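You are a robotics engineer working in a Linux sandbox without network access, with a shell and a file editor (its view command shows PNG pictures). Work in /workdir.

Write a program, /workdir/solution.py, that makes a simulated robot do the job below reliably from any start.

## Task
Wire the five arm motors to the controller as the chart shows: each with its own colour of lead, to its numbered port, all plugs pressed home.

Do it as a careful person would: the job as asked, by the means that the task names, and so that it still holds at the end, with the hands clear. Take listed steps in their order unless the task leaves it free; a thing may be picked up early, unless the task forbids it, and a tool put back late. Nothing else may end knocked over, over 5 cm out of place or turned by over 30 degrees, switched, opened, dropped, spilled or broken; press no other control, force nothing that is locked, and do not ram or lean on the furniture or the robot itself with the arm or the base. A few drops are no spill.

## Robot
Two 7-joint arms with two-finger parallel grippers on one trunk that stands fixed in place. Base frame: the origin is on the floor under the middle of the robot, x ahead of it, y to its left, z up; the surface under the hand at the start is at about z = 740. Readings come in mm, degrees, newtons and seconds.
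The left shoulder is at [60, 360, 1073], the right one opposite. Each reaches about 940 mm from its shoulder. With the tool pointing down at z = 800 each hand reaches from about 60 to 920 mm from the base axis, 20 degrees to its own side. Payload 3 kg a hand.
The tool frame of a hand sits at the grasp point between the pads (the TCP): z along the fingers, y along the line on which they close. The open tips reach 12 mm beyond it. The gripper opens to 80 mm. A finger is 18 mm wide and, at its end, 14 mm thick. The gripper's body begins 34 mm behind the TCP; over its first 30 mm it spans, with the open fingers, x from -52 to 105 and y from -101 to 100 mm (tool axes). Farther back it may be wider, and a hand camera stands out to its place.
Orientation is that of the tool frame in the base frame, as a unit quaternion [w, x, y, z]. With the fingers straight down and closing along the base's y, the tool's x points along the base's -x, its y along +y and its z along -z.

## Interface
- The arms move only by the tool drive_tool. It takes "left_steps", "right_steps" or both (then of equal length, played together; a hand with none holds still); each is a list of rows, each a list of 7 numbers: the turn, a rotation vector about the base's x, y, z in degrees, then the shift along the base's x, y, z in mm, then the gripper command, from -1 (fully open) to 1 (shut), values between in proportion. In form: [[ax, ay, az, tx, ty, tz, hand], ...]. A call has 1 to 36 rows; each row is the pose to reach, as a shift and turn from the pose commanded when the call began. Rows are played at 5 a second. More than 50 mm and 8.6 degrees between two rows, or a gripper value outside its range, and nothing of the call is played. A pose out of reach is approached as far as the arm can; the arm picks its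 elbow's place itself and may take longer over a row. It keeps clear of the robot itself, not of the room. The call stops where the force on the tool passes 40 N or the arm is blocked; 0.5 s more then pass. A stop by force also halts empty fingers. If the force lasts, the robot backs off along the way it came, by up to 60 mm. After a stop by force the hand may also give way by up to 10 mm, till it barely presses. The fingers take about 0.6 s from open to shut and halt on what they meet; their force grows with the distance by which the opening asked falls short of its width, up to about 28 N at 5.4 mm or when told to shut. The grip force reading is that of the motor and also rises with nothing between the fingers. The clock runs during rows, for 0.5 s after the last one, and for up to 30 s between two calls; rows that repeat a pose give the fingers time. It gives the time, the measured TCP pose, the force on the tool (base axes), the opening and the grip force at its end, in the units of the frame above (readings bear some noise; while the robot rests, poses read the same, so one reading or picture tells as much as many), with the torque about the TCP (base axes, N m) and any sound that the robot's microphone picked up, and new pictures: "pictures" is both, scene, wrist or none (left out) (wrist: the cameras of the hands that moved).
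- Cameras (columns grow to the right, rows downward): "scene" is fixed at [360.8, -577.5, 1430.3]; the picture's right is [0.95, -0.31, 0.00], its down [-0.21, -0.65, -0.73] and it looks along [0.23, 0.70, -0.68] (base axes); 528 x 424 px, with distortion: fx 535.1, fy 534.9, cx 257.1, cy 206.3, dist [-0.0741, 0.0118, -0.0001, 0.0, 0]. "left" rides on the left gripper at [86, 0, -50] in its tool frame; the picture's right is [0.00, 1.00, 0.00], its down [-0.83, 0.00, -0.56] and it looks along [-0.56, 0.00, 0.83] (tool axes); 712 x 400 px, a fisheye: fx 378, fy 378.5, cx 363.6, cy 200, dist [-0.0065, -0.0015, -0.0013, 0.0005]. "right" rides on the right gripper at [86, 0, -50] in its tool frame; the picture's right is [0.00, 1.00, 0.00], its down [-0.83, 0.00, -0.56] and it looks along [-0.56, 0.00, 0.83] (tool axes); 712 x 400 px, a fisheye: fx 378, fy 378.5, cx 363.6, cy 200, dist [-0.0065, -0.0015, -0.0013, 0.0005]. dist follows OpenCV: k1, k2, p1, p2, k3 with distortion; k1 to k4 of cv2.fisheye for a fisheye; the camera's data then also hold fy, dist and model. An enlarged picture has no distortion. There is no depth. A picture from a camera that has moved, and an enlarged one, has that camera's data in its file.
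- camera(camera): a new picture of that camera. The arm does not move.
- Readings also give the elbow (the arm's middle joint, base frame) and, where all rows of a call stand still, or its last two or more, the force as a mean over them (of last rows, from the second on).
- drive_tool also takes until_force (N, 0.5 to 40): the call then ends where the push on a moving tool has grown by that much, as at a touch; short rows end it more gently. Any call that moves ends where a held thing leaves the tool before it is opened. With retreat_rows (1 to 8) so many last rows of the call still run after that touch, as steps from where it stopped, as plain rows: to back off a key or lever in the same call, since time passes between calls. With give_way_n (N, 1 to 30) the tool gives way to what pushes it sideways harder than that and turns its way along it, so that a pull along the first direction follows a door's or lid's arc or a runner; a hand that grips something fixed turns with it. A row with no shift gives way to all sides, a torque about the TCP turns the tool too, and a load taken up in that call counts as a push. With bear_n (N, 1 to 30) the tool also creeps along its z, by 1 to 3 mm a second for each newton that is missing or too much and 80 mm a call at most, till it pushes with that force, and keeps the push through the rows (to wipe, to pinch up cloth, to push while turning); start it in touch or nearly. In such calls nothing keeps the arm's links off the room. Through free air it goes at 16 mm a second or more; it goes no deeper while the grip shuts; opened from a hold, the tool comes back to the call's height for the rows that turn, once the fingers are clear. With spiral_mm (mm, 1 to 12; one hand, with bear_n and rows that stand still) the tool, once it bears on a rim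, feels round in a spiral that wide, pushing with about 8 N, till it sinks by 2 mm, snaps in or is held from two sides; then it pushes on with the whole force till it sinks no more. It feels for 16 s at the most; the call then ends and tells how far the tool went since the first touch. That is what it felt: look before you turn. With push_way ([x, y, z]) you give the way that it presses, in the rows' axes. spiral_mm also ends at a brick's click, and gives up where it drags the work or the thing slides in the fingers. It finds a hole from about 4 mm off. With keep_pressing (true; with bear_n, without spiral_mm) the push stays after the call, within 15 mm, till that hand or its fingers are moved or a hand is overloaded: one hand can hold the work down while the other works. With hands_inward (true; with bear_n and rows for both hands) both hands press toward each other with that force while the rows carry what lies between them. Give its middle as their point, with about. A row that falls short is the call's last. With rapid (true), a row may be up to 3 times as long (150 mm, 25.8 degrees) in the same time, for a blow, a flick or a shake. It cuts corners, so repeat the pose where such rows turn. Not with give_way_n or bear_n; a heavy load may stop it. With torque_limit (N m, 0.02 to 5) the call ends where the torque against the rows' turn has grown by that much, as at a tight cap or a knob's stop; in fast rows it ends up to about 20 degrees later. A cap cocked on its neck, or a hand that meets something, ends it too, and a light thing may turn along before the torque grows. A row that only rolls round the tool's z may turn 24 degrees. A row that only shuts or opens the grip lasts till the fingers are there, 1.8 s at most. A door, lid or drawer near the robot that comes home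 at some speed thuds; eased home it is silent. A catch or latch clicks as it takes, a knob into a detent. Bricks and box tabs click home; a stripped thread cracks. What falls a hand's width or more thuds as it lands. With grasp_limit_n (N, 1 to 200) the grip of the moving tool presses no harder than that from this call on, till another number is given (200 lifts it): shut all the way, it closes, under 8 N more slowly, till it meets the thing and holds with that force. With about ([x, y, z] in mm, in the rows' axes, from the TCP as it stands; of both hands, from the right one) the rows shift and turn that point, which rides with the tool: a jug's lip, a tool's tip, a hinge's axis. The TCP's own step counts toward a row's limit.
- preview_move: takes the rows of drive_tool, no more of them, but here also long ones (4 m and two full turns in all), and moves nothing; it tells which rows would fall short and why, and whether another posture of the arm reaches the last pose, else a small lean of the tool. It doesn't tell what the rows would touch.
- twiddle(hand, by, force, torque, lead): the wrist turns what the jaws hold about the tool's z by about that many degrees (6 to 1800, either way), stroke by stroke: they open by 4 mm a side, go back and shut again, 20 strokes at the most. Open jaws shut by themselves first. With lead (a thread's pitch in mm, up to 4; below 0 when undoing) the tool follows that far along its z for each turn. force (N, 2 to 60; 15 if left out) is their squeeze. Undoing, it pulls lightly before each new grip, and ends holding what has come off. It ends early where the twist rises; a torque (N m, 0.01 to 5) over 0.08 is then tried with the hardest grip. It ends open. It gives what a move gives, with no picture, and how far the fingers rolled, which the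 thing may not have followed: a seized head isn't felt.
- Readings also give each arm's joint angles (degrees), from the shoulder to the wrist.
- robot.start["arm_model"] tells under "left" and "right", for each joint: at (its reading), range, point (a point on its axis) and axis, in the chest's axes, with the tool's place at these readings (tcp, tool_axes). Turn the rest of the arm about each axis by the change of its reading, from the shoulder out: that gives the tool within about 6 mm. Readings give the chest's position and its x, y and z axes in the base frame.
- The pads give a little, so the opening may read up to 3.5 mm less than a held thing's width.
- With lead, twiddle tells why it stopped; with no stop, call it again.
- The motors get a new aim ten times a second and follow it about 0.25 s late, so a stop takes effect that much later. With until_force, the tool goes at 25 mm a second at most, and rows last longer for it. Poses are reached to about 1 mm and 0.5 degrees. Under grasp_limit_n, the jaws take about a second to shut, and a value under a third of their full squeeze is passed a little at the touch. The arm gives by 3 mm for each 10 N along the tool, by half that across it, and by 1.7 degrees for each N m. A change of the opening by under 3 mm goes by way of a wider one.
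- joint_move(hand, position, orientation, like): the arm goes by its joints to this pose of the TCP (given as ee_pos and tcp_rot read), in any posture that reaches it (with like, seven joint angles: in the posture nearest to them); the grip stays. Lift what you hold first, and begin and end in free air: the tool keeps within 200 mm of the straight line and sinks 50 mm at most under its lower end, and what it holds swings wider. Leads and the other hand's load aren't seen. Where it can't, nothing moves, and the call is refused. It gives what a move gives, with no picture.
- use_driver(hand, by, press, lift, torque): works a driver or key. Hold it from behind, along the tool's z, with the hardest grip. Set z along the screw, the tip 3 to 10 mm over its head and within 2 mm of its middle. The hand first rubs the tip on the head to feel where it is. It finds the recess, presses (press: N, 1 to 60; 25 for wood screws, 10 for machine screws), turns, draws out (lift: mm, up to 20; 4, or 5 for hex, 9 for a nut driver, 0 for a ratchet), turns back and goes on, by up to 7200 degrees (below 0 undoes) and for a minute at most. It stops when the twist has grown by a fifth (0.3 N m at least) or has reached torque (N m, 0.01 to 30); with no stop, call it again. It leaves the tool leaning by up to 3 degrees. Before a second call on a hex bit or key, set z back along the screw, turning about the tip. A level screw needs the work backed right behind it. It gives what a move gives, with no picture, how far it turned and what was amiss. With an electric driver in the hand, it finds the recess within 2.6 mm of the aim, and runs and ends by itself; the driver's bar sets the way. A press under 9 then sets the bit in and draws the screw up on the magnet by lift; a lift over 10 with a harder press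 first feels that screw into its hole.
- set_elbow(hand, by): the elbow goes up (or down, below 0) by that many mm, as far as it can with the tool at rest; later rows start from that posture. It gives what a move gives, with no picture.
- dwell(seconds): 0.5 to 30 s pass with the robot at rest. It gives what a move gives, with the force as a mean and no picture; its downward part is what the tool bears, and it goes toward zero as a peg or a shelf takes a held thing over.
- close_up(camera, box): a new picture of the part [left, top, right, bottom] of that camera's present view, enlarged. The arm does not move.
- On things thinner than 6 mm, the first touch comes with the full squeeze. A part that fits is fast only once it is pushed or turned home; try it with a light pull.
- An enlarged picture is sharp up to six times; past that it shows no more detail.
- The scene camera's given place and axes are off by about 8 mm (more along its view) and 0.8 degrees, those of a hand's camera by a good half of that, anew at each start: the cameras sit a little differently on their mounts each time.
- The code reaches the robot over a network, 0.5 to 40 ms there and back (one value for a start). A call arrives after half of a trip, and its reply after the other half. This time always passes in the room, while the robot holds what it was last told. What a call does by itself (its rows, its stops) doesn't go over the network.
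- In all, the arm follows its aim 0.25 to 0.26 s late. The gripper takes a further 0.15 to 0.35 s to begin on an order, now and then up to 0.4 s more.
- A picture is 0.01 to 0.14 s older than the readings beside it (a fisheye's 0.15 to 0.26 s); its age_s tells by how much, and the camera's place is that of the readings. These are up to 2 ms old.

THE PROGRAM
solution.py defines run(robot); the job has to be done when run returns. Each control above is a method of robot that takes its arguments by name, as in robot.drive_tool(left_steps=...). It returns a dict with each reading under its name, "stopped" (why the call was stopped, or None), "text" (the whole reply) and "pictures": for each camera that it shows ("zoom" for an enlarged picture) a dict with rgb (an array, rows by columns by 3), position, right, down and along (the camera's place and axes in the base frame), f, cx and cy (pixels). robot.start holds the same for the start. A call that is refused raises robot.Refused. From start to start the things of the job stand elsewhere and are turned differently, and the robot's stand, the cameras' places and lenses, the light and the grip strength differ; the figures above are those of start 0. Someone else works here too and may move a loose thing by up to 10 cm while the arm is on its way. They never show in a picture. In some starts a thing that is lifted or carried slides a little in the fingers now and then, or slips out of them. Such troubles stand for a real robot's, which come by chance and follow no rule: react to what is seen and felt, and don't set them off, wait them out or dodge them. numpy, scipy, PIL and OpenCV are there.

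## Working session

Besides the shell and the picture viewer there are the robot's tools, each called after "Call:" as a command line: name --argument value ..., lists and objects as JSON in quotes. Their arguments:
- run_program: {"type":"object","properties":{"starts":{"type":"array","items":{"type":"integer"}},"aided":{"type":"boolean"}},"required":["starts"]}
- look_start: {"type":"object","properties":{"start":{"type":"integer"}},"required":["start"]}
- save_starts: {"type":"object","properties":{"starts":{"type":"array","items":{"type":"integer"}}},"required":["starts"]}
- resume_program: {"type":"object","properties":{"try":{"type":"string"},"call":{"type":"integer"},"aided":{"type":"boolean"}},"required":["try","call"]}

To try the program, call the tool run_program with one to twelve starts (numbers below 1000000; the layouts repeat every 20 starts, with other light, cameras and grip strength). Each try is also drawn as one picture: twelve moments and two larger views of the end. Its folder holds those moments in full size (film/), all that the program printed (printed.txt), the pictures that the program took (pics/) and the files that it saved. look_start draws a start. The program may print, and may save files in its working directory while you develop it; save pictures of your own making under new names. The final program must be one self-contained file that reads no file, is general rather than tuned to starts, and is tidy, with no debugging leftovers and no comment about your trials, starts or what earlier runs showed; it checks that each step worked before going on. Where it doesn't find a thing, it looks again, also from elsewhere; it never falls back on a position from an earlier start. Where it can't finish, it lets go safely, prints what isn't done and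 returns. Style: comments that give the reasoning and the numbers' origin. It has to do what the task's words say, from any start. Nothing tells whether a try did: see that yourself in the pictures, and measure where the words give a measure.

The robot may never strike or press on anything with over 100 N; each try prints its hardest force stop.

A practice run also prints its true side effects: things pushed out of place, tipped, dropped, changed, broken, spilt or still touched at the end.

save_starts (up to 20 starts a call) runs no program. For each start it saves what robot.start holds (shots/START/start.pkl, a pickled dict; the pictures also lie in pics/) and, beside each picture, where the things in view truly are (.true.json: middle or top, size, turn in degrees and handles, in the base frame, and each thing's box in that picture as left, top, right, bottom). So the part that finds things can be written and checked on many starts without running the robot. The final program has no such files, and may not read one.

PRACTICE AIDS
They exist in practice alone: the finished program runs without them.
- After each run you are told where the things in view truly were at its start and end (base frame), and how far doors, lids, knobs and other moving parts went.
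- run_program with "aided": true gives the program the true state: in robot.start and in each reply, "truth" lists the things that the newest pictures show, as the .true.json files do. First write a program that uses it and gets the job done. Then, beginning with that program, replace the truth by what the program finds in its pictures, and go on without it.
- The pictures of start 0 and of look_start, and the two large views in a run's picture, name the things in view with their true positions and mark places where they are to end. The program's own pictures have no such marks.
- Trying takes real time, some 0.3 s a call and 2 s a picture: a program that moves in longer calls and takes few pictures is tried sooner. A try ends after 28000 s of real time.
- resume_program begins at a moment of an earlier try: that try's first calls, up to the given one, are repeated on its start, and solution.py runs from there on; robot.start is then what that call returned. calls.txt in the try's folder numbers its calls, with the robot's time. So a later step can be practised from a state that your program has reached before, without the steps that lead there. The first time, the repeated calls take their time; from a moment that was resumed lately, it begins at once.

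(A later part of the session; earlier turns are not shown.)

Call:
run_program --starts '[23,26,28,22]' --aided true

```text
start 23: the program ran to its end; ended at 220 s after 104 calls; force stops 0; side effects: white motor lead b is still touched; picture: runs/023_start23/film.png
truly, at the start (base frame, mm): red motor lead middle [720.0, 259.0, 743.0]; red plug middle [676.0, 186.0, 746.0], turned -16.0 degrees; red plug middle [718.0, 174.0, 746.0], turned -16.0 degrees; yellow motor lead middle [749.0, -335.0, 743.0]; yellow plug middle [756.0, -251.0, 746.0], turned -20.0 degrees; yellow plug middle [798.0, -266.0, 746.0], turned -20.0 degrees; green motor lead middle [552.0, 262.0, 743.0]; green plug middle [540.0, 178.0, 746.0], turned 6.0 degrees; green plug middle [583.0, 183.0, 746.0], turned 6.0 degrees; blue motor lead middle [482.0, -284.0, 743.0]; blue plug middle [507.0, -203.0, 746.0], turned -32.0 degrees; blue plug middle [545.0, -227.0, 746.0], turned -32.0 degrees; white motor lead middle [884.0, 216.0, 743.0]; white plug middle [865.0, 133.0, 746.0], turned 3.0 degrees; white plug middle [909.0, 135.0, 746.0], turned 2.0 degrees
truly, at the end (base frame, mm): red motor lead middle [713.0, 261.0, 743.0]; red plug middle [676.0, 186.0, 746.0], turned -13.0 degrees; red plug middle [717.0, 175.0, 746.0], turned -7.0 degrees; yellow motor lead middle [749.0, -335.0, 743.0]; yellow plug middle [756.0, -251.0, 746.0], turned -20.0 degrees; yellow plug middle [798.0, -266.0, 746.0], turned -20.0 degrees; green motor lead middle [552.0, 262.0, 743.0]; green plug middle [540.0, 178.0, 746.0], turned 6.0 degrees; green plug middle [583.0, 183.0, 746.0], turned 6.0 degrees; blue motor lead middle [483.0, -287.0, 743.0]; blue plug middle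 [516.0, -214.0, 746.0], turned -41.0 degrees; blue plug middle [545.0, -227.0, 746.0], turned -32.0 degrees; white motor lead middle [440.0, -71.0, 1315.0]; white plug middle [422.0, -86.0, 1194.0], turned -122.0 degrees; white plug middle [405.0, -57.0, 1364.0], turned 59.0 degrees
  calibrated (array([631.2, -60.1, 790. ]), np.float64(0.07), {'left': array([-0.1,  2.9,  6.4, -0.1, -0.1,  0.3]), 'right': array([-0.4, -3.5, -6.2, -0.4,  0.4, -0.1])}) from [630.7 -62.7 790. ] in 3.2s
  chart [ 866.8 -138.5  740. ] WAr2 SHy4 ELg1 WRb5 GRw3
   NOTE #53 ['the left forearm leant on something, up to 19 N', 'stopped in row 8 (left hand): the arm was blocked (forearm on something outside); the commanded pose is now the measured one']
   NOTE #54 ['the left forearm leant on something, up to 23 N']
white lead: stopped in row 8 (left hand): the arm was blocked (forearm on something outside); the commanded pose is now the measured one
REGROUP #54 t107.8 white setbacks 1 afresh False {'left': None, 'right': 'rear'} []
   NOTE #56 ['the left forearm leant on something, up to 30 N', 'stopped in row 4 (left hand): the arm was blocked (forearm on something outside); the commanded pose is now the measured one']
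white lead: stopped in row 4 (left hand): the arm was blocked (forearm on something outside); the commanded pose is now the measured one
REGROUP #57 t112.2 white setbacks 2 afresh False {'left': None, 'right': 'rear'} []
   NOTE #59 ['the left forearm leant on something, up to 10 N', 'stopped in row 5 (left hand): the arm was blocked; the commanded pose is now the measured one']
   NOTE #60 ['the left forearm leant on something, up to 14 N']
white lead: stopped in row 5 (left hand): the arm was blocked; the commanded pose is now the measured one
REGROUP #60 t115.7 white setbacks 3 afresh True {'left': None, 'right': 'rear'} []
white lead: the rear grip is not true
REGROUP #102 t213.4 white setbacks 4 afresh False {'left': 'slant', 'right': 'any'} []
stopped by hook
END #104 t219.5 real 498s cpu 66s []

start 26: the program ran to its end; ended at 214 s after 95 calls; force stops 0; side effects: white motor lead b is still touched; white motor lead is still touched; picture: runs/023_start26/film.png
truly, at the start (base frame, mm): red motor lead middle [626.0, 261.0, 744.0]; red plug middle [632.0, 182.0, 746.0], turned 24.0 degrees; red plug middle [671.0, 184.0, 746.0], turned 16.0 degrees; yellow motor lead middle [708.0, -384.0, 743.0]; yellow plug middle [654.0, -318.0, 746.0], turned 24.0 degrees; yellow plug middle [695.0, -300.0, 746.0], turned 24.0 degrees; green motor lead middle [574.0, 241.0, 745.0]; green plug middle [542.0, 158.0, 746.0], turned -8.0 degrees; green plug middle [586.0, 161.0, 746.0], turned -8.0 degrees; blue motor lead middle [595.0, -353.0, 743.0]; blue plug middle [560.0, -275.0, 746.0], turned 9.0 degrees; blue plug middle [604.0, -268.0, 746.0], turned 9.0 degrees; white motor lead middle [730.0, 288.0, 743.0]; white plug middle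 [710.0, 206.0, 746.0], turned 2.0 degrees; white plug middle [754.0, 207.0, 746.0], turned 2.0 degrees; wiring chart middle [908.0, -98.0, 873.0], turned -93.0 degrees
truly, at the end (base frame, mm): red motor lead middle [623.0, 261.0, 744.0]; red plug middle [632.0, 182.0, 746.0], turned 25.0 degrees; red plug middle [670.0, 186.0, 746.0], turned 20.0 degrees; yellow motor lead middle [708.0, -384.0, 743.0]; yellow plug middle [654.0, -318.0, 746.0], turned 24.0 degrees; yellow plug middle [695.0, -300.0, 746.0], turned 24.0 degrees; green motor lead middle [573.0, 241.0, 745.0]; green plug middle [542.0, 158.0, 746.0], turned -8.0 degrees; green plug middle [586.0, 161.0, 746.0], turned -8.0 degrees; blue motor lead middle [595.0, -353.0, 743.0]; blue plug middle [560.0, -275.0, 746.0], turned 9.0 degrees; blue plug middle [604.0, -268.0, 746.0], turned 9.0 degrees; white motor lead middle [354.0, -131.0, 1363.0]; white plug middle [387.0, -134.0, 1251.0], turned 86.0 degrees; white plug middle [351.0, -112.0, 1435.0], turned -90.0 degrees
  calibrated (array([581.2, -59.4, 790.1]), np.float64(0.03), {'left': array([-0.3,  3.5, -1.6, -0.1, -0. ,  0.6]), 'right': array([ 0. , -0.5, -2. , -0.9, -0.1,  0. ])}) from [577.3 -61.3 790. ] in 3.3s
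  chart [815.6 -93.9 740.1] WAr2 SHy4 ELg1 WRb5 GRw3
white lead: no plug is seen hanging
REGROUP #35 t74.3 white setbacks 1 afresh False {'left': None, 'right': 'any'} []
white lead: the rear grip is not true
REGROUP #62 t132.6 white setbacks 2 afresh False {'left': 'slant', 'right': 'any'} []
white lead: no plug is seen hanging
REGROUP #87 t199.3 white setbacks 3 afresh True {'left': None, 'right': 'rear'} []
   NOTE #89 ['the left forearm leant on something, up to 22 N', 'stopped in row 5 (left hand): the arm was blocked (forearm on something outside); the commanded pose is now the measured one']
   NOTE #90 ['the left forearm leant on something, up to 13 N']
white lead: stopped in row 5 (left hand): the arm was blocked (forearm on something outside); the commanded pose is now the measured one
REGROUP #90 t205.0 white setbacks 4 afresh False {'left': None, 'right': 'rear'} []
   NOTE #92 ['the left forearm leant on something, up to 16 N', 'stopped in row 5 (left hand): the arm was blocked (forearm on something outside); the commanded pose is now the measured one']
   NOTE #93 ['the left forearm leant on something, up to 4 N']
white lead: stopped in row 5 (left hand): the arm was blocked (forearm on something outside); the commanded pose is now the measured one
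REGROUP #93 t208.5 white setbacks 5 afresh False {'left': None, 'right': 'rear'} []
   NOTE #95 ['the left forearm leant on something, up to 14 N']
stopped by hook
END #95 t213.8 real 573s cpu 58s []

start 28: the program ran to its end; ended at 235 s after 105 calls; force stops 0; side effects: white motor lead b is still touched; white motor lead is still touched; picture: runs/023_start28/film.png
truly, at the start (base frame, mm): red motor lead middle [723.0, 244.0, 743.0]; red plug middle [687.0, 168.0, 746.0], turned -10.0 degrees; red plug middle [730.0, 159.0, 746.0], turned -9.0 degrees; yellow motor lead middle [749.0, -359.0, 743.0]; yellow plug middle [725.0, -278.0, 746.0], turned 1.0 degrees; yellow plug middle [769.0, -277.0, 746.0], turned 1.0 degrees; green motor lead middle [506.0, 137.0, 743.0]; green plug middle [466.0, 62.0, 746.0], turned -13.0 degrees; green plug middle [509.0, 52.0, 746.0], turned -13.0 degrees; blue motor lead middle [561.0, -277.0, 743.0]; blue plug middle [518.0, -204.0, 746.0], turned 16.0 degrees; blue plug middle [560.0, -192.0, 746.0], turned 16.0 degrees; white motor lead middle [777.0, 272.0, 744.0]; white plug middle [788.0, 188.0, 746.0], turned 23.0 degrees; white plug middle [828.0, 205.0, 746.0], turned 21.0 degrees; rumpled club t-shirt middle [660.0, -571.0, 777.0]
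truly, at the end (base frame, mm): red motor lead middle [715.0, 245.0, 743.0]; red plug middle [686.0, 168.0, 746.0], turned -6.0 degrees; red plug middle [730.0, 160.0, 746.0], turned -2.0 degrees; yellow motor lead middle [749.0, -359.0, 743.0]; yellow plug middle [725.0, -278.0, 746.0], turned 1.0 degrees; yellow plug middle [769.0, -277.0, 746.0], turned 1.0 degrees; green motor lead middle [506.0, 137.0, 743.0]; green plug middle [466.0, 62.0, 746.0], turned -13.0 degrees; green plug middle [509.0, 52.0, 746.0], turned -13.0 degrees; blue motor lead middle [561.0, -277.0, 743.0]; blue plug middle [518.0, -204.0, 746.0], turned 16.0 degrees; blue plug middle [560.0, -192.0, 746.0], turned 16.0 degrees; white motor lead middle [648.0, -376.0, 1007.0]; white plug middle [646.0, -356.0, 885.0], turned 98.0 degrees; white plug middle [686.0, -347.0, 1051.0], turned -47.0 degrees; rumpled club t-shirt middle [660.0, -571.0, 777.0]
  calibrated (array([630.8, -59.4, 789.9]), np.float64(-0.15), {'left': array([-1.3,  0.3,  9.2, -0.3,  0.4, -0.6]), 'right': array([ 4.3, -0.3, -1.4, -0.2,  0.2, -0.4])}) from [625.3 -69.3 790. ] in 3.4s
  chart [ 834.1 -124.1  739.9] WAr2 SHy4 ELg1 WRb5 GRw3
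white lead: no plug is seen hanging
REGROUP #36 t75.4 white setbacks 1 afresh False {'left': None, 'right': 'any'} []
white lead: the rear grip is not true
REGROUP #73 t147.2 white setbacks 2 afresh False {'left': 'slant', 'right': 'any'} []
white lead: no plug is seen hanging
REGROUP #93 t200.6 white setbacks 3 afresh True {'left': None, 'right': 'rear'} []
white lead: no plug of it is in sight and in reach
REGROUP #101 t221.0 white setbacks 4 afresh False {'left': None, 'right': None} []
stopped by hook
END #105 t234.8 real 572s cpu 64s []

start 22: the program ran to its end; ended at 123 s after 63 calls; force stops 0; side effects: none; picture: runs/023_start22/film.png
truly, at the start (base frame, mm): red motor lead middle [682.0, 319.0, 743.0]; red plug middle [632.0, 251.0, 746.0], turned -21.0 degrees; red plug middle [673.0, 235.0, 746.0], turned -21.0 degrees; yellow motor lead middle [659.0, -290.0, 743.0]; yellow plug middle [651.0, -205.0, 746.0], turned -10.0 degrees; yellow plug middle [695.0, -213.0, 746.0], turned -10.0 degrees; green motor lead middle [504.0, 325.0, 743.0]; green plug middle [488.0, 242.0, 746.0], turned 5.0 degrees; green plug middle [532.0, 245.0, 746.0], turned 5.0 degrees; blue motor lead middle [497.0, -192.0, 743.0]; blue plug middle [433.0, -136.0, 746.0], turned 34.0 degrees; blue plug middle [470.0, -112.0, 746.0], turned 34.0 degrees; white motor lead middle [807.0, 272.0, 743.0]; white plug middle [819.0, 188.0, 746.0], turned 24.0 degrees; white plug middle [860.0, 206.0, 746.0], turned 24.0 degrees; wiring chart middle [888.0, -86.0, 873.0], turned -78.0 degrees
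truly, at the end (base frame, mm): red motor lead middle [666.0, 327.0, 743.0]; red plug middle [632.0, 251.0, 746.0], turned -13.0 degrees; red plug middle [655.0, 246.0, 746.0], turned -20.0 degrees; yellow motor lead middle [659.0, -290.0, 743.0]; yellow plug middle [651.0, -205.0, 746.0], turned -10.0 degrees; yellow plug middle [695.0, -213.0, 746.0], turned -10.0 degrees; green motor lead middle [504.0, 325.0, 743.0]; green plug middle [488.0, 242.0, 746.0], turned 5.0 degrees; green plug middle [532.0, 245.0, 746.0], turned 5.0 degrees; blue motor lead middle [497.0, -192.0, 743.0]; blue plug middle [433.0, -136.0, 746.0], turned 34.0 degrees; blue plug middle [470.0, -112.0, 746.0], turned 34.0 degrees; white motor lead middle [634.0, -23.0, 821.0]; white plug middle [690.0, 40.0, 798.0], turned -90.0 degrees; white plug middle [581.0, -84.0, 798.0], turned -90.0 degrees; rumpled club t-shirt middle [610.0, -471.0, 777.0]
  calibrated (array([581.2,  40.8, 789.9]), np.float64(0.03), {'left': array([-0.8, -1.5,  2.2, -0.6,  0.1,  0.1]), 'right': array([-1.8,  1.1, -7.5, -0.7, -0.1,  0.1])}) from [577.3  44.  790. ] in 3.3s
  chart [ 799.  -104.4  739.9] WAr2 SHy4 ELg1 WRb5 GRw3
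stopped by hook
END #63 t123.1 real 300s cpu 28s ['3', 'GRIPPER']
```

```bash
cd /workdir; sed -n '14,400p' runs/023_start23/log.txt | sed -E 's/ F\[[^]]*\]//g; s/ +/ /g' | cut -c1-200
```

```text
 #21 t35.0 n1 l [862.5, 139.1, 758.8] w26.8 q[ 8 71 11 59 16 28 -51]
STEP #21 t35.0 white {'left': 'any', 'right': None} [] 22:49:44
 #22 t42.4 n34 l [479.5, -44.3, 1225.4] w27.0 q[ 26 -5 13 105 18 67 -56] r [479.3, -102.9, 1037.0] w54.3 q[ 26 -6 -13 144 85 66 -135]
 hang #23 0.75 guess [480. -0. 998.] c [526.2 -24.4 985.1] yaw -76 tilt 13 | true [527.0, -21.0, 985.0] yaw -74 tilt 12
 #24 t51.2 n23 l [486.2, -50.1, 1237.4] w27.0 q[ 22 -5 24 105 -10 63 36] r [479.9, -68.5, 993.0] w54.3 q[ 26 8 -13 142 101 82 -163]
 hang #25 0.72 guess [478.2 0.4 997.8] c [466.7 6.2 996.3] yaw 6 tilt 10 | true [466.0, 6.0, 996.0] yaw 5 tilt 10
 #26 t54.1 n2 r [474.6, -47.3, 987.9] w54.3 q[ 30 13 -16 138 99 89 -161]
 hang #27 0.70 guess [466.7 6.2 996.3] c [462.8 5.5 996.3] yaw 5 tilt 9 | true [464.0, 6.0, 995.0] yaw 6 tilt 9
 #28 t57.2 n2 r [468.7, -46.9, 987.8] w54.3 q[ 30 12 -15 140 101 87 -161]
 hang #29 0.75 guess [462.8 5.5 996.3] c [463.3 5.3 995.7] yaw 7 tilt 9 | true [464.0, 6.0, 995.0] yaw 6 tilt 9
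 #30 t61.5 n8 r [464.2, 1.8, 986.5] w54.3 q[ 33 14 -12 137 104 84 -160]
 #31 t62.8 n1 r [464.3, 1.7, 986.6] w16.2 q[ 33 14 -12 137 104 84 -160]
STEP #31 t62.8 white {'left': 'any', 'right': 'side'} [] 22:50:48
 #32 t66.8 n17 l [480.4, 109.2, 1119.7] w27.3 q[ 42 -19 -18 137 34 51 -85] r [479.2, -50.1, 1100.7] w16.2 q[ 32 -6 5 121 0 65 -54]
 #33 t67.9 n1 l [479.9, 109.8, 1119.5] w40.0 q[ 42 -19 -18 137 34 51 -85]
STEP #33 t67.9 white {'left': None, 'right': 'any'} [] 22:51:02
 #34 t71.9 n17 l [480.9, 103.5, 1037.9] w54.0 q[ 50 -8 -36 144 83 63 -134] r [480.0, -45.2, 1236.6] w16.2 q[ 32 -2 7 96 -7 93 -50]
 hang #35 0.68 guess [480. 0. 998.] c [487.4 -17.3 990.7] yaw -16 tilt 16 | true [489.0, -8.0, 990.0] yaw -17 tilt 18
 #36 t78.0 n8 l [503.1, 34.3, 989.6] w54.0 q[ 47 19 -33 128 93 92 -159]
 hang #37 0.65 guess [487.4 -17.3 990.7] c [ 478.6 7.6 1006.7] yaw -17 tilt 32 | true [493.0, 27.0, 990.0] yaw -15 tilt 25
 #38 t82.2 n7 l [490.2, 58.4, 1021.1] w54.0 q[ 53 2 -34 135 78 67 -148]
 hang #39 0.82 guess [ 478.6 7.6 1006.7] c [493. 24. 990.2] yaw -14 tilt 21 | true [493.0, 27.0, 990.0] yaw -15 tilt 25
 #40 t86.1 n6 l [504.4, 75.8, 997.0] w54.0 q[ 51 12 -40 132 85 82 -153]
 hang #41 0.88 guess [493. 24. 990.2] c [492.8 25.3 990. ] yaw -15 tilt 24 | true [493.0, 27.0, 990.0] yaw -15 tilt 25
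 #42 t90.4 n8 l [495.3, 29.8, 983.1] w54.0 q[ 55 12 -36 132 88 73 -152]
 #43 t91.5 n1 l [495.2, 29.9, 983.1] w16.2 q[ 55 12 -36 132 88 73 -152]
STEP #43 t91.5 white {'left': 'side', 'right': 'any'} [] 22:52:04
 #44 t93.9 n9 l [480.0, 1.2, 1039.3] w16.2 q[ 63 -3 -30 136 79 44 -118] r [480.6, -109.4, 1180.5] w16.2 q[ 29 -18 -4 125 18 65 -71]
 #45 t94.8 n1 r [480.7, -109.4, 1180.4] w40.4 q[ 29 -18 -4 125 18 65 -71]
 held #46 0.56 moved [-0.1 0.1 1.6] [-0.1 22.5 0. ] c [ 480.2 -8.7 1041.9] yaw -0 tilt 57 | true [480.0, -4.0, 1046.0] yaw 0 tilt 35
 #47 t97.8 n11 r [479.9, -34.5, 1057.8] w40.4 q[ 42 -8 -14 139 77 49 -118]
 #48 t99.5 n6 {'until_force': 7} r [481.6, -21.5, 1050.5] w40.4 q[ 42 -6 -14 138 79 47 -120]
 #49 t100.3 n1 r [480.2, -21.5, 1050.6] w40.4 q[ 42 -6 -14 138 79 47 -120]
 #50 t101.4 n1 r [480.1, -21.8, 1050.8] w16.3 q[ 42 -6 -14 138 79 47 -119]
 #51 t102.6 n1 l [480.1, 1.0, 1039.2] w44.3 q[ 63 -3 -30 136 79 44 -118]
 #52 t104.3 n6 l [480.0, 50.1, 1074.9] w44.4 q[ 59 -12 -31 140 68 44 -112] r [478.7, -89.0, 1093.2] w16.3 q[ 40 -15 -20 141 67 53 -113]
STEP #52 t104.3 white {'left': None, 'right': 'rear'} [] 22:52:42
 #53 t106.5 n18 l [434.7, 20.7, 1189.9] w54.4 q[ 61 -29 -22 144 74 30 -100] r [449.8, -56.9, 1310.9] w16.3 q[ 34 -21 -4 113 25 74 -64]
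 NOTE #53 ['the left forearm leant on something, up to 19 N', 'stopped in row 8 (left hand): the arm was blocked (forearm on something outside); the commanded pose is now the measured one']
 #54 t107.8 n4 l [456.3, 34.5, 1136.4] w54.4 q[ 60 -22 -27 142 70 37 -105] r [463.5, -71.0, 1205.4] w16.3 q[ 36 -23 -10 132 42 57 -83]
 NOTE #54 ['the left forearm leant on something, up to 23 N']
REGROUP #54 t107.8 white setbacks 1 afresh False {'left': None, 'right': 'rear'} []
 #55 t109.0 n1 l [456.5, 34.6, 1136.0] w34.3 q[ 60 -22 -27 143 71 37 -105]
 #56 t111.1 n15 l [453.9, 69.1, 1136.9] w34.3 q[ 54 -26 -26 146 67 40 -104]
 NOTE #56 ['the left forearm leant on something, up to 30 N', 'stopped in row 4 (left hand): the arm was blocked (forearm on something outside); the commanded pose is now the measured one']
 #57 t112.2 n3 l [456.3, 35.2, 1134.9] w34.3 q[ 56 -22 -24 143 72 38 -105]
REGROUP #57 t112.2 white setbacks 2 afresh False {'left': None, 'right': 'rear'} []
 #58 t113.0 n1 l [456.2, 35.5, 1135.0] w34.3 q[ 56 -22 -24 143 72 38 -105]
 #59 t114.4 n15 l [453.0, 79.4, 1135.5] w34.3 q[ 52 -27 -26 146 66 41 -104]
 NOTE #59 ['the left forearm leant on something, up to 10 N', 'stopped in row 5 (left hand): the arm was blocked; the commanded pose is now the measured one']
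 #60 t115.7 n4 l [456.6, 34.8, 1134.7] w34.3 q[ 56 -21 -23 142 71 38 -105]
 NOTE #60 ['the left forearm leant on something, up to 14 N']
REGROUP #60 t115.7 white setbacks 3 afresh True {'left': None, 'right': 'rear'} []
 #61 t116.5 n1 l [456.3, 34.7, 1135.0] w34.3 q[ 56 -22 -23 142 71 38 -105]
 #62 t120.0 n15 l [651.0, 240.1, 1080.6] w34.3 q[ 37 10 -27 105 5 66 -82]
 #63 t125.8 n26 r [479.8, -169.2, 779.1] w16.3 q[ 18 22 8 144 31 12 -95]
 #64 t126.7 n1 r [479.8, -169.2, 779.1] w44.1 q[ 18 22 8 144 31 12 -95]
 #65 t129.1 n9 r [479.6, -168.3, 978.8] w44.1 q[ 21 -9 2 144 14 41 -78]
STEP #65 t129.1 white {'left': None, 'right': None} [] 22:53:33
 #66 t131.4 n9 l [501.5, 139.2, 1058.6] w50.4 q[ 44 -9 -17 130 -3 58 -61] r [501.6, -261.0, 1059.9] w50.3 q[ 14 -16 -1 137 0 58 -77]
 lying #67 2.8s [(0.87, 477, -131, 60), (0.98, 477, -25, 120)] | true [(478.0, -132.0, 746.0, -29.0), (477.0, -25.0, 747.0, 34.0)]
 lying #68 3.8s [(1.03, 478, -133, 62), (0.96, 478, -26, 127), (0.81, 892, -279, 119)] | true [(478.0, -132.0, 746.0, -29.0), (477.0, -25.0, 747.0, 34.0)]
 #69 t142.6 n13 l [649.7, 240.5, 1080.2] w50.4 q[ 40 10 -30 106 5 66 -82] r [471.9, -144.0, 845.7] w31.8 q[ 20 10 9 149 18 14 -51]
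 lying #70 3.6s [(1.3, 478, -132, 61), (1.3, 478, -132, 61), (1.05, 478, -25, 128)] | true [(478.0, -132.0, 746.0, -29.0), (477.0, -25.0, 747.0, 34.0)]
 #71 t148.3 n7 r [473.3, -141.4, 785.6] w31.8 q[ 18 22 11 146 20 5 -53]
 #72 t150.6 n9 {'until_force': 7} r [474.7, -136.3, 757.4] w31.8 q[ 19 27 11 144 20 0 -53]
 #73 t151.4 n1 r [475.0, -137.1, 756.7] w31.8 q[ 17 28 13 144 20 0 -54]
 #74 t152.5 n1 r [475.5, -136.7, 756.7] w16.1 q[ 17 28 13 144 20 1 -54]
STEP #74 t152.5 white {'left': None, 'right': 'any'} [] 22:54:10
 #75 t159.1 n30 l [480.1, 103.6, 1036.9] w54.4 q[ 42 -7 -28 144 84 63 -135] r [480.5, 45.6, 1236.2] w16.1 q[ 31 -4 8 104 17 68 -55]
 hang #76 0.76 guess [480. 0. 998.] c [509.3 26.9 994.3] yaw -47 tilt 14 | true [509.0, 28.0, 995.0] yaw -43 tilt 14
 #77 t167.2 n18 l [480.4, 67.0, 979.0] w54.4 q[ 40 20 -29 141 109 104 -152] r [446.7, -6.7, 1238.9] w16.1 q[ 30 -5 4 100 20 89 -103]
 hang #78 0.75 guess [480.5 1.8 997.8] c [476.3 8.4 998.2] yaw 1 tilt 12 | true [476.0, 9.0, 998.0] yaw 4 tilt 12
 #79 t170.0 n2 l [474.3, 58.4, 980.0] w54.4 q[ 41 18 -28 143 112 101 -153]
 hang #80 0.67 guess [476.3 8.4 998.2] c [ 475.4 4.1 1001.7] yaw 7 tilt 17 | true [475.0, 8.0, 999.0] yaw 4 tilt 13
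 #81 t173.0 n2 l [466.2, 52.5, 984.4] w54.4 q[ 42 14 -26 147 118 97 -153]
 hang #82 0.77 guess [ 475.4 4.1 1001.7] c [ 474.9 5.2 1001.2] yaw 4 tilt 15 | true [474.0, 8.0, 999.0] yaw 5 tilt 13
 #83 t177.4 n8 l [474.1, 5.5, 991.4] w54.4 q[ 44 16 -23 142 121 94 -152]
 #84 t178.9 n1 l [474.0, 5.5, 991.4] w16.4 q[ 44 16 -23 142 121 94 -152]
STEP #84 t178.9 white {'left': 'side', 'right': 'any'} [] 22:55:09
 #85 t181.7 n11 l [480.1, 0.8, 1040.6] w16.4 q[ 52 -3 -20 136 79 44 -118] r [481.2, -109.6, 1180.0] w16.1 q[ 22 -18 2 125 21 66 -74]
 #86 t182.8 n1 r [481.3, -109.6, 1180.0] w40.1 q[ 22 -18 2 125 21 66 -73]
 held #87 0.58 moved [ 1.8 -0. 0.2] [-0.2 25.7 0. ] c [ 480.1 -8. 1043.1] yaw 0 tilt 56 | true [480.0, -3.0, 1047.0] yaw 1 tilt 33
 #88 t185.8 n11 r [480.0, -33.4, 1059.2] w40.1 q[ 34 -7 -6 138 76 49 -117]
 #89 t187.6 n6 {'until_force': 7} r [479.4, -21.7, 1051.6] w40.1 q[ 34 -6 -5 138 78 48 -118]
 #90 t188.7 n1 r [479.7, -21.9, 1051.9] w15.9 q[ 34 -6 -5 138 79 48 -118]
 #91 t189.9 n1 l [480.0, 0.6, 1040.4] w44.2 q[ 52 -3 -20 136 79 44 -118]
 #92 t191.6 n6 l [480.2, 49.5, 1074.2] w44.4 q[ 48 -11 -21 139 70 47 -114] r [479.3, -86.6, 1095.7] w15.9 q[ 30 -15 -9 141 68 55 -113]
STEP #92 t191.6 white {'left': None, 'right': 'rear'} [] 22:55:39
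 #93 t195.8 n18 l [414.8, 10.7, 1237.3] w54.3 q[ 53 -32 -10 143 81 28 -98] r [440.8, -47.0, 1397.3] w15.9 q[ 25 -12 6 88 18 94 -56]
 hang #94 0.82 guess [ 440. -90. 1198.] c [ 437.1 -82.3 1214.5] yaw -4 tilt 50 | true [434.0, -78.0, 1214.0] yaw -6 tilt 51
 #95 t204.5 n21 l [439.0, -25.6, 1234.5] w54.3 q[ 41 -23 1 135 70 31 -24] r [416.2, -63.3, 1378.7] w15.9 q[ 28 -4 2 76 19 116 -111]
 hang #96 0.77 guess [ 444.6 -86. 1195.1] c [ 422.7 -87.5 1193.4] yaw 55 tilt 56 | true [422.0, -86.0, 1194.0] yaw 56 tilt 55
 #97 t208.2 n6 l [431.4, -40.2, 1225.5] w54.3 q[ 41 -20 -2 131 66 45 -20]
 hang #98 0.74 guess [ 422.7 -87.5 1193.4] c [ 423.7 -87.3 1193.4] yaw 58 tilt 56 | true [422.0, -86.0, 1194.0] yaw 56 tilt 55
 #99 t212.2 n8 l [431.8, -82.3, 1200.8] w54.3 q[ 43 -14 1 129 69 39 -21]
 #100 t213.4 n1 l [431.7, -82.3, 1200.7] w16.7 q[ 43 -14 1 128 69 40 -20]
STEP #100 t213.4 white {'left': 'slant', 'right': 'rear'} [] 22:56:27
 held #101 0.83 moved [ 0.1 -0.1 0.3] [ 0.2 -11.5 -0.3] c [ 422.3 -86.7 1194.2] yaw 58 tilt 54 | true [422.0, -86.0, 1194.0] yaw 58 tilt 56
 held #102 0.54 moved [-2.5 0.4 1.2] [ 0.5 26.1 -0. ] c [ 405.5 -57.5 1363.4] yaw 59 tilt 6 | true [405.0, -57.0, 1364.0] yaw 59 tilt 4
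REGROUP #102 t213.4 white setbacks 4 afresh False {'left': 'slant', 'right': 'any'} []
 #103 t215.0 n1 l [431.6, -82.3, 1200.8] w34.4 q[ 43 -14 1 128 69 40 -20]
 #104 t219.5 n19 l [649.5, 239.9, 1079.6] w34.4 q[ 26 9 -16 106 2 65 -80]
STEP #104 t219.5 white {'left': None, 'right': 'any'} [] 22:56:41
stopped by hook
END #104 t219.5 real 498s cpu 66s []
```

```bash
cd /workdir && for s in 26 28; do sed -n '14,400p' runs/023_start$s/log.txt | sed -E 's/ F\[[^]]*\]//g; s/ +/ /g' | grep -E 'hang|held|STEP|REGROUP|NOTE|lying|#8[6-9]|#9[0-5]|#3[2-5] ' | cut -c1-190; echo; done;  grep -E 'hang|held|home|NOTE' runs/023_start22/log.txt | cut -c1-190
```

```text
STEP #21 t34.1 white {'left': 'any', 'right': None} [] 22:49:44
 hang #23 0.71 guess [451.2 -0. 998. ] c [461.8 18.5 983.7] yaw -28 tilt 9 | true [462.0, 16.0, 983.0] yaw -22 tilt 7
 hang #25 0.75 guess [450. 0.4 997.9] c [457.8 2.7 999.2] yaw 5 tilt 9 | true [458.0, 2.0, 999.0] yaw 5 tilt 9
 hang #27 0.69 guess [457.8 2.7 999.2] c [457.2 0.4 998.4] yaw 6 tilt 9 | true [457.0, 0.0, 998.0] yaw 4 tilt 9
STEP #29 t56.2 white {'left': 'any', 'right': 'side'} [] 22:50:35
STEP #31 t61.4 white {'left': None, 'right': 'any'} [] 22:50:51
 #32 t65.4 n17 l [452.0, 103.2, 1037.8] w54.1 q[ 36 -12 -21 149 85 62 -135] r [449.6, -44.6, 1235.3] w16.4 q[ 56 -6 -13 101 -9 92 -47]
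 hang #33 0.54 guess [451.2 0. 998. ] c [486.1 -24. 963.3] yaw -72 tilt 32 | true [465.0, 55.0, 992.0] yaw -14 tilt 28
 #34 t74.3 n22 l [450.9, 66.4, 976.2] w54.1 q[ 34 17 -22 145 108 102 -176] r [460.2, -36.3, 1269.2] w16.4 q[ 63 -12 -18 104 -13 83 -119]
 hang #35 0.48 guess [449. 3.7 996.8] c [ 466.7 47.9 1005.7] yaw 89 tilt 33 | true [398.0, -1.0, 1023.0] yaw 58 tilt 21
REGROUP #35 t74.3 white setbacks 1 afresh False {'left': None, 'right': 'any'} []
STEP #37 t82.0 white {'left': None, 'right': 'any'} [] 22:51:42
 hang #39 0.63 guess [451.2 0. 998. ] c [440.8 23. 989.6] yaw 7 tilt 16 | true [441.0, 27.0, 990.0] yaw 10 tilt 20
 hang #41 0.80 guess [440.8 23. 989.6] c [445.6 28.9 990. ] yaw 10 tilt 19 | true [445.0, 29.0, 990.0] yaw 9 tilt 20
 hang #43 0.77 guess [445.6 28.9 990. ] c [446.1 28.9 990.2] yaw 9 tilt 20 | true [446.0, 29.0, 990.0] yaw 9 tilt 20
STEP #45 t100.8 white {'left': 'side', 'right': 'any'} [] 22:52:29
 held #48 0.58 moved [-0.3 0.2 1.9] [ 0.3 24.6 -0. ] c [ 451.8 -11.5 1042.9] yaw -0 tilt 59 | true [452.0, -7.0, 1046.0] yaw 1 tilt 35
STEP #53 t113.1 white {'left': None, 'right': 'rear'} [] 22:53:02
 hang #55 0.62 guess [ 440. -90. 1198.] c [ 417.5 -54.8 1200.6] yaw -70 tilt 15 | true [417.0, -57.0, 1201.0] yaw -63 tilt 15
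 hang #57 0.67 guess [ 439.6 -87.9 1197.7] c [ 441.1 -85.6 1197.4] yaw 16 tilt 13 | true [441.0, -87.0, 1197.0] yaw 20 tilt 14
STEP #60 t132.6 white {'left': 'slant', 'right': 'rear'} [] 22:54:01
 held #61 0.70 moved [-2.1 0.5 2.7] [ 0.1 -5.8 -0.1] c [ 442.2 -88. 1197.6] yaw 16 tilt 19 | true [442.0, -88.0, 1197.0] yaw 18 tilt 14
 held #62 0.51 moved [-1.5 0.6 1.8] [-0.1 24.9 0.1] c [ 423.9 -88.1 1379.1] yaw -71 tilt 5 | true [423.0, -88.0, 1380.0] yaw -71 tilt 4
REGROUP #62 t132.6 white setbacks 2 afresh False {'left': 'slant', 'right': 'any'} []
STEP #64 t138.1 white {'left': None, 'right': 'any'} [] 22:54:21
 hang #66 0.53 guess [451.2 0. 998. ] c [ 461.5 31.3 1001.2] yaw 69 tilt 13 | true [461.0, 33.0, 1001.0] yaw 67 tilt 14
 hang #68 0.72 guess [450.9 -1.7 997.8] c [453.4 2.5 998.2] yaw -1 tilt 16 | true [453.0, 1.0, 999.0] yaw -3 tilt 15
 hang #70 0.68 guess [453.4 2.5 998.2] c [453.1 -1.5 999.6] yaw -5 tilt 13 | true [453.0, 0.0, 999.0] yaw -3 tilt 14
 hang #72 0.71 guess [453.1 -1.5 999.6] c [453. -0.1 999.5] yaw -4 tilt 14 | true [453.0, 0.0, 999.0] yaw -3 tilt 14
STEP #74 t165.2 white {'left': 'side', 'right': 'any'} [] 22:55:42
 held #77 0.85 moved [0.7 0.3 1. ] [ 0. -0.2 0.4] c [ 450.9 -7.8 1046. ] yaw -0 tilt 35 | true [451.0, -7.0, 1046.0] yaw 0 tilt 35
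STEP #83 t185.2 white {'left': None, 'right': 'rear'} [] 22:56:30
 hang #85 0.61 guess [ 440. -90. 1198.] c [ 445.9 -136.5 1142.3] yaw 82 tilt 52 | true [426.0, -66.0, 1198.0] yaw -31 tilt 74
 #86 t199.3 n28 l [430.1, -12.0, 1206.6] w54.4 q[ 47 -25 -9 144 116 41 -92] r [357.5, -112.2, 1449.7] w16.1 q[ 93 1 -62 57 16 139 -139]
 hang #87 0.33 guess [ 442.3 -84.1 1194.9] c [ 438. -75.6 1285.2] yaw 72 tilt 92 | true [387.0, -133.0, 1251.0] yaw 86 tilt 74
REGROUP #87 t199.3 white setbacks 3 afresh True {'left': None, 'right': 'rear'} []
 #88 t202.3 n1 l [430.1, -12.0, 1206.5] w34.2 q[ 47 -25 -9 144 116 41 -92]
 #89 t203.7 n20 l [419.0, 36.3, 1205.9] w34.2 q[ 46 -32 -13 150 109 42 -89]
 NOTE #89 ['the left forearm leant on something, up to 22 N', 'stopped in row 5 (left hand): the arm was blocked (forearm on something outside); the commanded pose is now the measured one']
 #90 t205.0 n4 l [429.5, -13.0, 1207.0] w34.2 q[ 48 -25 -9 143 116 41 -92]
 NOTE #90 ['the left forearm leant on something, up to 13 N']
REGROUP #90 t205.0 white setbacks 4 afresh False {'left': None, 'right': 'rear'} []
 #91 t205.7 n1 l [429.8, -12.7, 1206.6] w34.2 q[ 48 -25 -10 143 116 41 -92]
 #92 t207.2 n20 l [420.6, 42.1, 1204.6] w34.2 q[ 45 -32 -13 150 107 44 -88]
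 NOTE #92 ['the left forearm leant on something, up to 16 N', 'stopped in row 5 (left hand): the arm was blocked (forearm on something outside); the commanded pose is now the measured one']
 #93 t208.5 n4 l [428.1, -13.0, 1206.7] w34.2 q[ 47 -25 -8 144 116 42 -92]
 NOTE #93 ['the left forearm leant on something, up to 4 N']
REGROUP #93 t208.5 white setbacks 5 afresh False {'left': None, 'right': 'rear'} []
 #94 t209.2 n1 l [428.2, -12.8, 1206.9] w34.2 q[ 47 -25 -8 144 116 42 -92]
 #95 t213.8 n20 l [601.5, 240.8, 1079.0] w34.2 q[ 31 1 -19 116 0 63 -78]
 NOTE #95 ['the left forearm leant on something, up to 14 N']
STEP #95 t213.8 white {'left': None, 'right': 'rear'} [] 22:57:57
END #95 t213.8 real 573s cpu 58s []

STEP #22 t33.7 white {'left': 'any', 'right': None} [] 22:49:43
 hang #24 0.72 guess [480. -0. 998.] c [475. 16.5 982.1] yaw -24 tilt 5 | true [477.0, 12.0, 982.0] yaw -20 tilt 4
 hang #26 0.78 guess [479.6 0.6 998. ] c [495.5 7.3 999.2] yaw 2 tilt 6 | true [496.0, 6.0, 999.0] yaw 3 tilt 6
 hang #28 0.70 guess [495.5 7.3 999.2] c [495.7 7.2 999. ] yaw 2 tilt 5 | true [496.0, 6.0, 999.0] yaw 3 tilt 6
STEP #30 t57.8 white {'left': 'any', 'right': 'side'} [] 22:50:38
 #32 t62.9 n1 l [477.6, 110.1, 1119.3] w40.1 q[ 15 -18 6 136 43 56 -92]
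STEP #32 t62.9 white {'left': None, 'right': 'any'} [] 22:50:52
 #33 t66.8 n17 l [482.4, 103.2, 1039.3] w54.2 q[ 19 -6 -6 144 85 66 -134] r [480.2, -45.6, 1236.3] w16.3 q[ 33 -2 6 95 -7 93 -50]
 hang #34 0.54 guess [480. 0. 998.] c [515. -22.9 966.4] yaw -72 tilt 33 | true [495.0, 56.0, 995.0] yaw -14 tilt 28
 #35 t75.4 n22 l [480.2, 66.4, 975.9] w54.2 q[ 16 19 -5 140 105 98 -176] r [490.6, -34.7, 1267.2] w16.3 q[ 35 -7 5 100 -8 82 -125]
 hang #36 0.48 guess [477.8 3.7 996.7] c [495.1 49.5 988.6] yaw 90 tilt 24 | true [426.0, -1.0, 1022.0] yaw 59 tilt 22
REGROUP #36 t75.4 white setbacks 1 afresh False {'left': None, 'right': 'any'} []
STEP #38 t83.3 white {'left': None, 'right': 'any'} [] 22:51:41
 hang #40 0.66 guess [480. 0. 998.] c [468.8 29.5 990.5] yaw -4 tilt 21 | true [469.0, 28.0, 991.0] yaw 10 tilt 20
 hang #42 0.74 guess [468.8 29.5 990.5] c [473.3 28.5 991.7] yaw 10 tilt 19 | true [474.0, 30.0, 991.0] yaw 10 tilt 21
 hang #44 0.80 guess [473.3 28.5 991.7] c [473.9 28.5 991.7] yaw 10 tilt 20 | true [474.0, 30.0, 991.0] yaw 10 tilt 21
STEP #48 t104.7 white {'left': 'side', 'right': 'any'} [] 22:52:30
 held #51 0.57 moved [-2.5 -0.2 1.7] [ 0.2 23.9 -0.1] c [ 478.6 -12. 1043.9] yaw 0 tilt 59 | true [479.0, -5.0, 1045.0] yaw 0 tilt 36
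STEP #57 t118.0 white {'left': None, 'right': 'rear'} [] 22:53:04
 hang #59 0.78 guess [ 440. -90. 1198.] c [ 444.7 -59.4 1205.7] yaw -48 tilt 14 | true [445.0, -60.0, 1206.0] yaw -45 tilt 14
 hang #61 0.79 guess [ 440.2 -88.1 1197.8] c [ 443. -95.1 1198.4] yaw 16 tilt 4 | true [440.0, -86.0, 1199.0] yaw 20 tilt 14
 hang #63 0.76 guess [ 443. -95.1 1198.4] c [ 439.6 -88.4 1199.1] yaw 19 tilt 12 | true [439.0, -87.0, 1199.0] yaw 20 tilt 14
 hang #65 0.77 guess [ 439.6 -88.4 1199.1] c [ 441.4 -91.1 1198.6] yaw 19 tilt 7 | true [439.0, -87.0, 1199.0] yaw 20 tilt 14
 hang #67 0.64 guess [ 441.4 -91.1 1198.6] c [ 440.6 -90.5 1198.9] yaw 16 tilt 9 | true [440.0, -87.0, 1199.0] yaw 20 tilt 14
STEP #71 t147.2 white {'left': 'slant', 'right': 'rear'} [] 22:54:26
 held #72 0.70 moved [-1.7 -0.1 1.9] [ 0.4 -9.2 -0.6] c [ 440.6 -91.9 1198.9] yaw 16 tilt 18 | true [440.0, -91.0, 1199.0] yaw 16 tilt 15
 held #73 0.57 moved [ 2.3 -0.1 1.5] [-0.3 21.5 -0. ] c [ 415.3 -103.6 1375.3] yaw -90 tilt 2 | true [410.0, -104.0, 1374.0] yaw 89 tilt 3
REGROUP #73 t147.2 white setbacks 2 afresh False {'left': 'slant', 'right': 'any'} []
STEP #75 t153.2 white {'left': None, 'right': 'any'} [] 22:54:45
 hang #77 0.73 guess [480. 0. 998.] c [ 503.4 14.1 1005.2] yaw -90 tilt 14 | true [504.0, 13.0, 1005.0] yaw 86 tilt 14
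 hang #79 0.68 guess [480.4 1.9 997.8] c [479. 4.6 998.6] yaw -6 tilt 14 | true [479.0, 5.0, 998.0] yaw -5 tilt 14
STEP #81 t174.0 white {'left': 'side', 'right': 'any'} [] 22:55:37
 held #84 0.59 moved [-0.4 -0.2 2.6] [-0.1 27.9 -0.1] c [ 481.2 -12.9 1042.6] yaw -0 tilt 60 | true [481.0, -8.0, 1046.0] yaw 0 tilt 32
 #86 t183.4 n7 {'until_force': 7} r [481.4, -25.2, 1050.8] w40.2 q[ 47 -6 -19 138 82 48 -122]
 #87 t184.5 n1 r [481.1, -25.2, 1050.8] w16.1 q[ 47 -6 -19 138 82 48 -122]
 #88 t185.7 n1 l [481.6, -1.2, 1040.4] w44.2 q[ 22 -3 10 135 80 45 -118]
 #89 t187.4 n6 l [479.5, 49.4, 1074.9] w44.2 q[ 19 -10 6 139 73 52 -114] r [481.8, -96.8, 1091.3] w16.1 q[ 41 -15 -22 142 69 54 -116]
STEP #89 t187.4 white {'left': None, 'right': 'rear'} [] 22:56:07
 #90 t191.5 n18 l [415.2, 10.0, 1235.9] w54.2 q[ 24 -32 12 143 91 41 -100] r [459.0, -50.4, 1398.3] w16.1 q[ 28 -14 4 91 12 86 -32]
 hang #91 0.62 guess [ 440. -90. 1198.] c [ 445.6 -136. 1133.4] yaw -68 tilt 29 | true [433.0, -58.0, 1218.0] yaw -56 tilt 54
 #92 t200.6 n23 l [420.1, -20.6, 1223.1] w54.2 q[ 26 -27 14 141 104 40 -117] r [356.2, -56.7, 1460.5] w16.1 q[ 36 -3 -2 62 24 126 -98]
 hang #93 0.41 guess [ 438.5 -86.4 1197. ] c [ 432.2 -108.3 1231.6] yaw -34 tilt 70 | true [365.0, -78.0, 1275.0] yaw 28 tilt 51
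REGROUP #93 t200.6 white setbacks 3 afresh True {'left': None, 'right': 'rear'} []
 #94 t203.7 n1 l [420.1, -20.6, 1223.1] w34.1 q[ 26 -27 14 141 104 40 -117]
 #95 t207.8 n18 l [651.8, 239.4, 1081.2] w34.1 q[ 6 9 6 105 -1 66 -78]
STEP #98 t218.6 white {'left': None, 'right': None} [] 22:57:10
 lying #100 2.1s [] | true [(503.0, -257.0, 869.0, 100.0), (541.0, -249.0, 1033.0, -45.0)]
 lying #101 2.5s [] | true [(504.0, -260.0, 869.0, 100.0), (541.0, -250.0, 1032.0, -45.0)]
REGROUP #101 t221.0 white setbacks 4 afresh False {'left': None, 'right': None} []
STEP #105 t234.8 white {'left': None, 'right': None} [] 22:57:56

  hang #23 0.70 guess [451.2  -0.  998. ] c [449.5  35.2 985. ] yaw 25 tilt 4 | true [448.0, 30.0, 985.0] yaw 25 tilt 3
  hang #25 0.79 guess [451.4  -0.6 998. ] c [435.9  -6.  998.5] yaw 3 tilt 7 | true [436.0, -8.0, 998.0] yaw 3 tilt 6
  hang #27 0.77 guess [435.9  -6.  998.5] c [435.2  -8.6 998.2] yaw 4 tilt 7 | true [435.0, -10.0, 997.0] yaw 3 tilt 7
  held #32 0.90 moved [-0.4 -0.2  0.2] [ 0.1  0.4 -0.3] c [ 451.     8.2 1045.3] yaw 0 tilt 35 | true [451.0, 6.0, 1045.0] yaw 0 tilt 35
  hang #39 0.77 guess [ 440.   90. 1198.] c [ 420.8   78.8 1197.8] yaw 64 tilt 23 | true [421.0, 80.0, 1199.0] yaw 62 tilt 23
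  hang #41 0.74 guess [ 439.7   86.9 1197.4] c [ 438.1   90.  1196.7] yaw -17 tilt 21 | true [438.0, 90.0, 1197.0] yaw -18 tilt 24
  hang #43 0.71 guess [ 438.1   90.  1196.7] c [ 439.5   90.9 1196.8] yaw -18 tilt 23 | true [439.0, 89.0, 1197.0] yaw -18 tilt 24
  held #46 0.70 moved [-0.2  0.2 -0.2] [-0.2 -5.5  0.3] c [ 438.5   90.4 1196.8] yaw -18 tilt 29 | true [438.0, 90.0, 1197.0] yaw -19 tilt 24
  held #47 0.50 moved [ 0.3 -0.5 -0.3] [-0.4 -0.1 -0.1] c [ 404.1   60.9 1382.8] yaw -79 tilt 20 | true [402.0, 60.0, 1382.0] yaw -79 tilt 20
  held #49 0.43 moved [ 1.3  0.7 -1.4] [ 0.4 -0.4  0.2] c [689.8  42.4 820.6] yaw 89 tilt 1 | true [693.0, 42.0, 818.0] yaw 89 tilt 1
   NOTE #51 ['heard: snap', "stopped in row 13 (left hand): the force on the tool changed by as much as was asked; the commanded pose now lies on the row's line, as far along as the tool got
  held #55 0.76 moved [0.8 0.5 0.1] [ 0.1  2.3 -0. ] c [580.8 -82.6 827.2] yaw 90 tilt 2 | true [580.0, -83.0, 828.0] yaw -90 tilt 5
   NOTE #57 ['heard: snap', "stopped in row 13 (right hand): the force on the tool changed by as much as was asked; the commanded pose now lies on the row's line, as far along as the tool go
  home #62 white [581.2 -83.2 789.9] True
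  home #63 white [690.2  40.8 789.9] True
```

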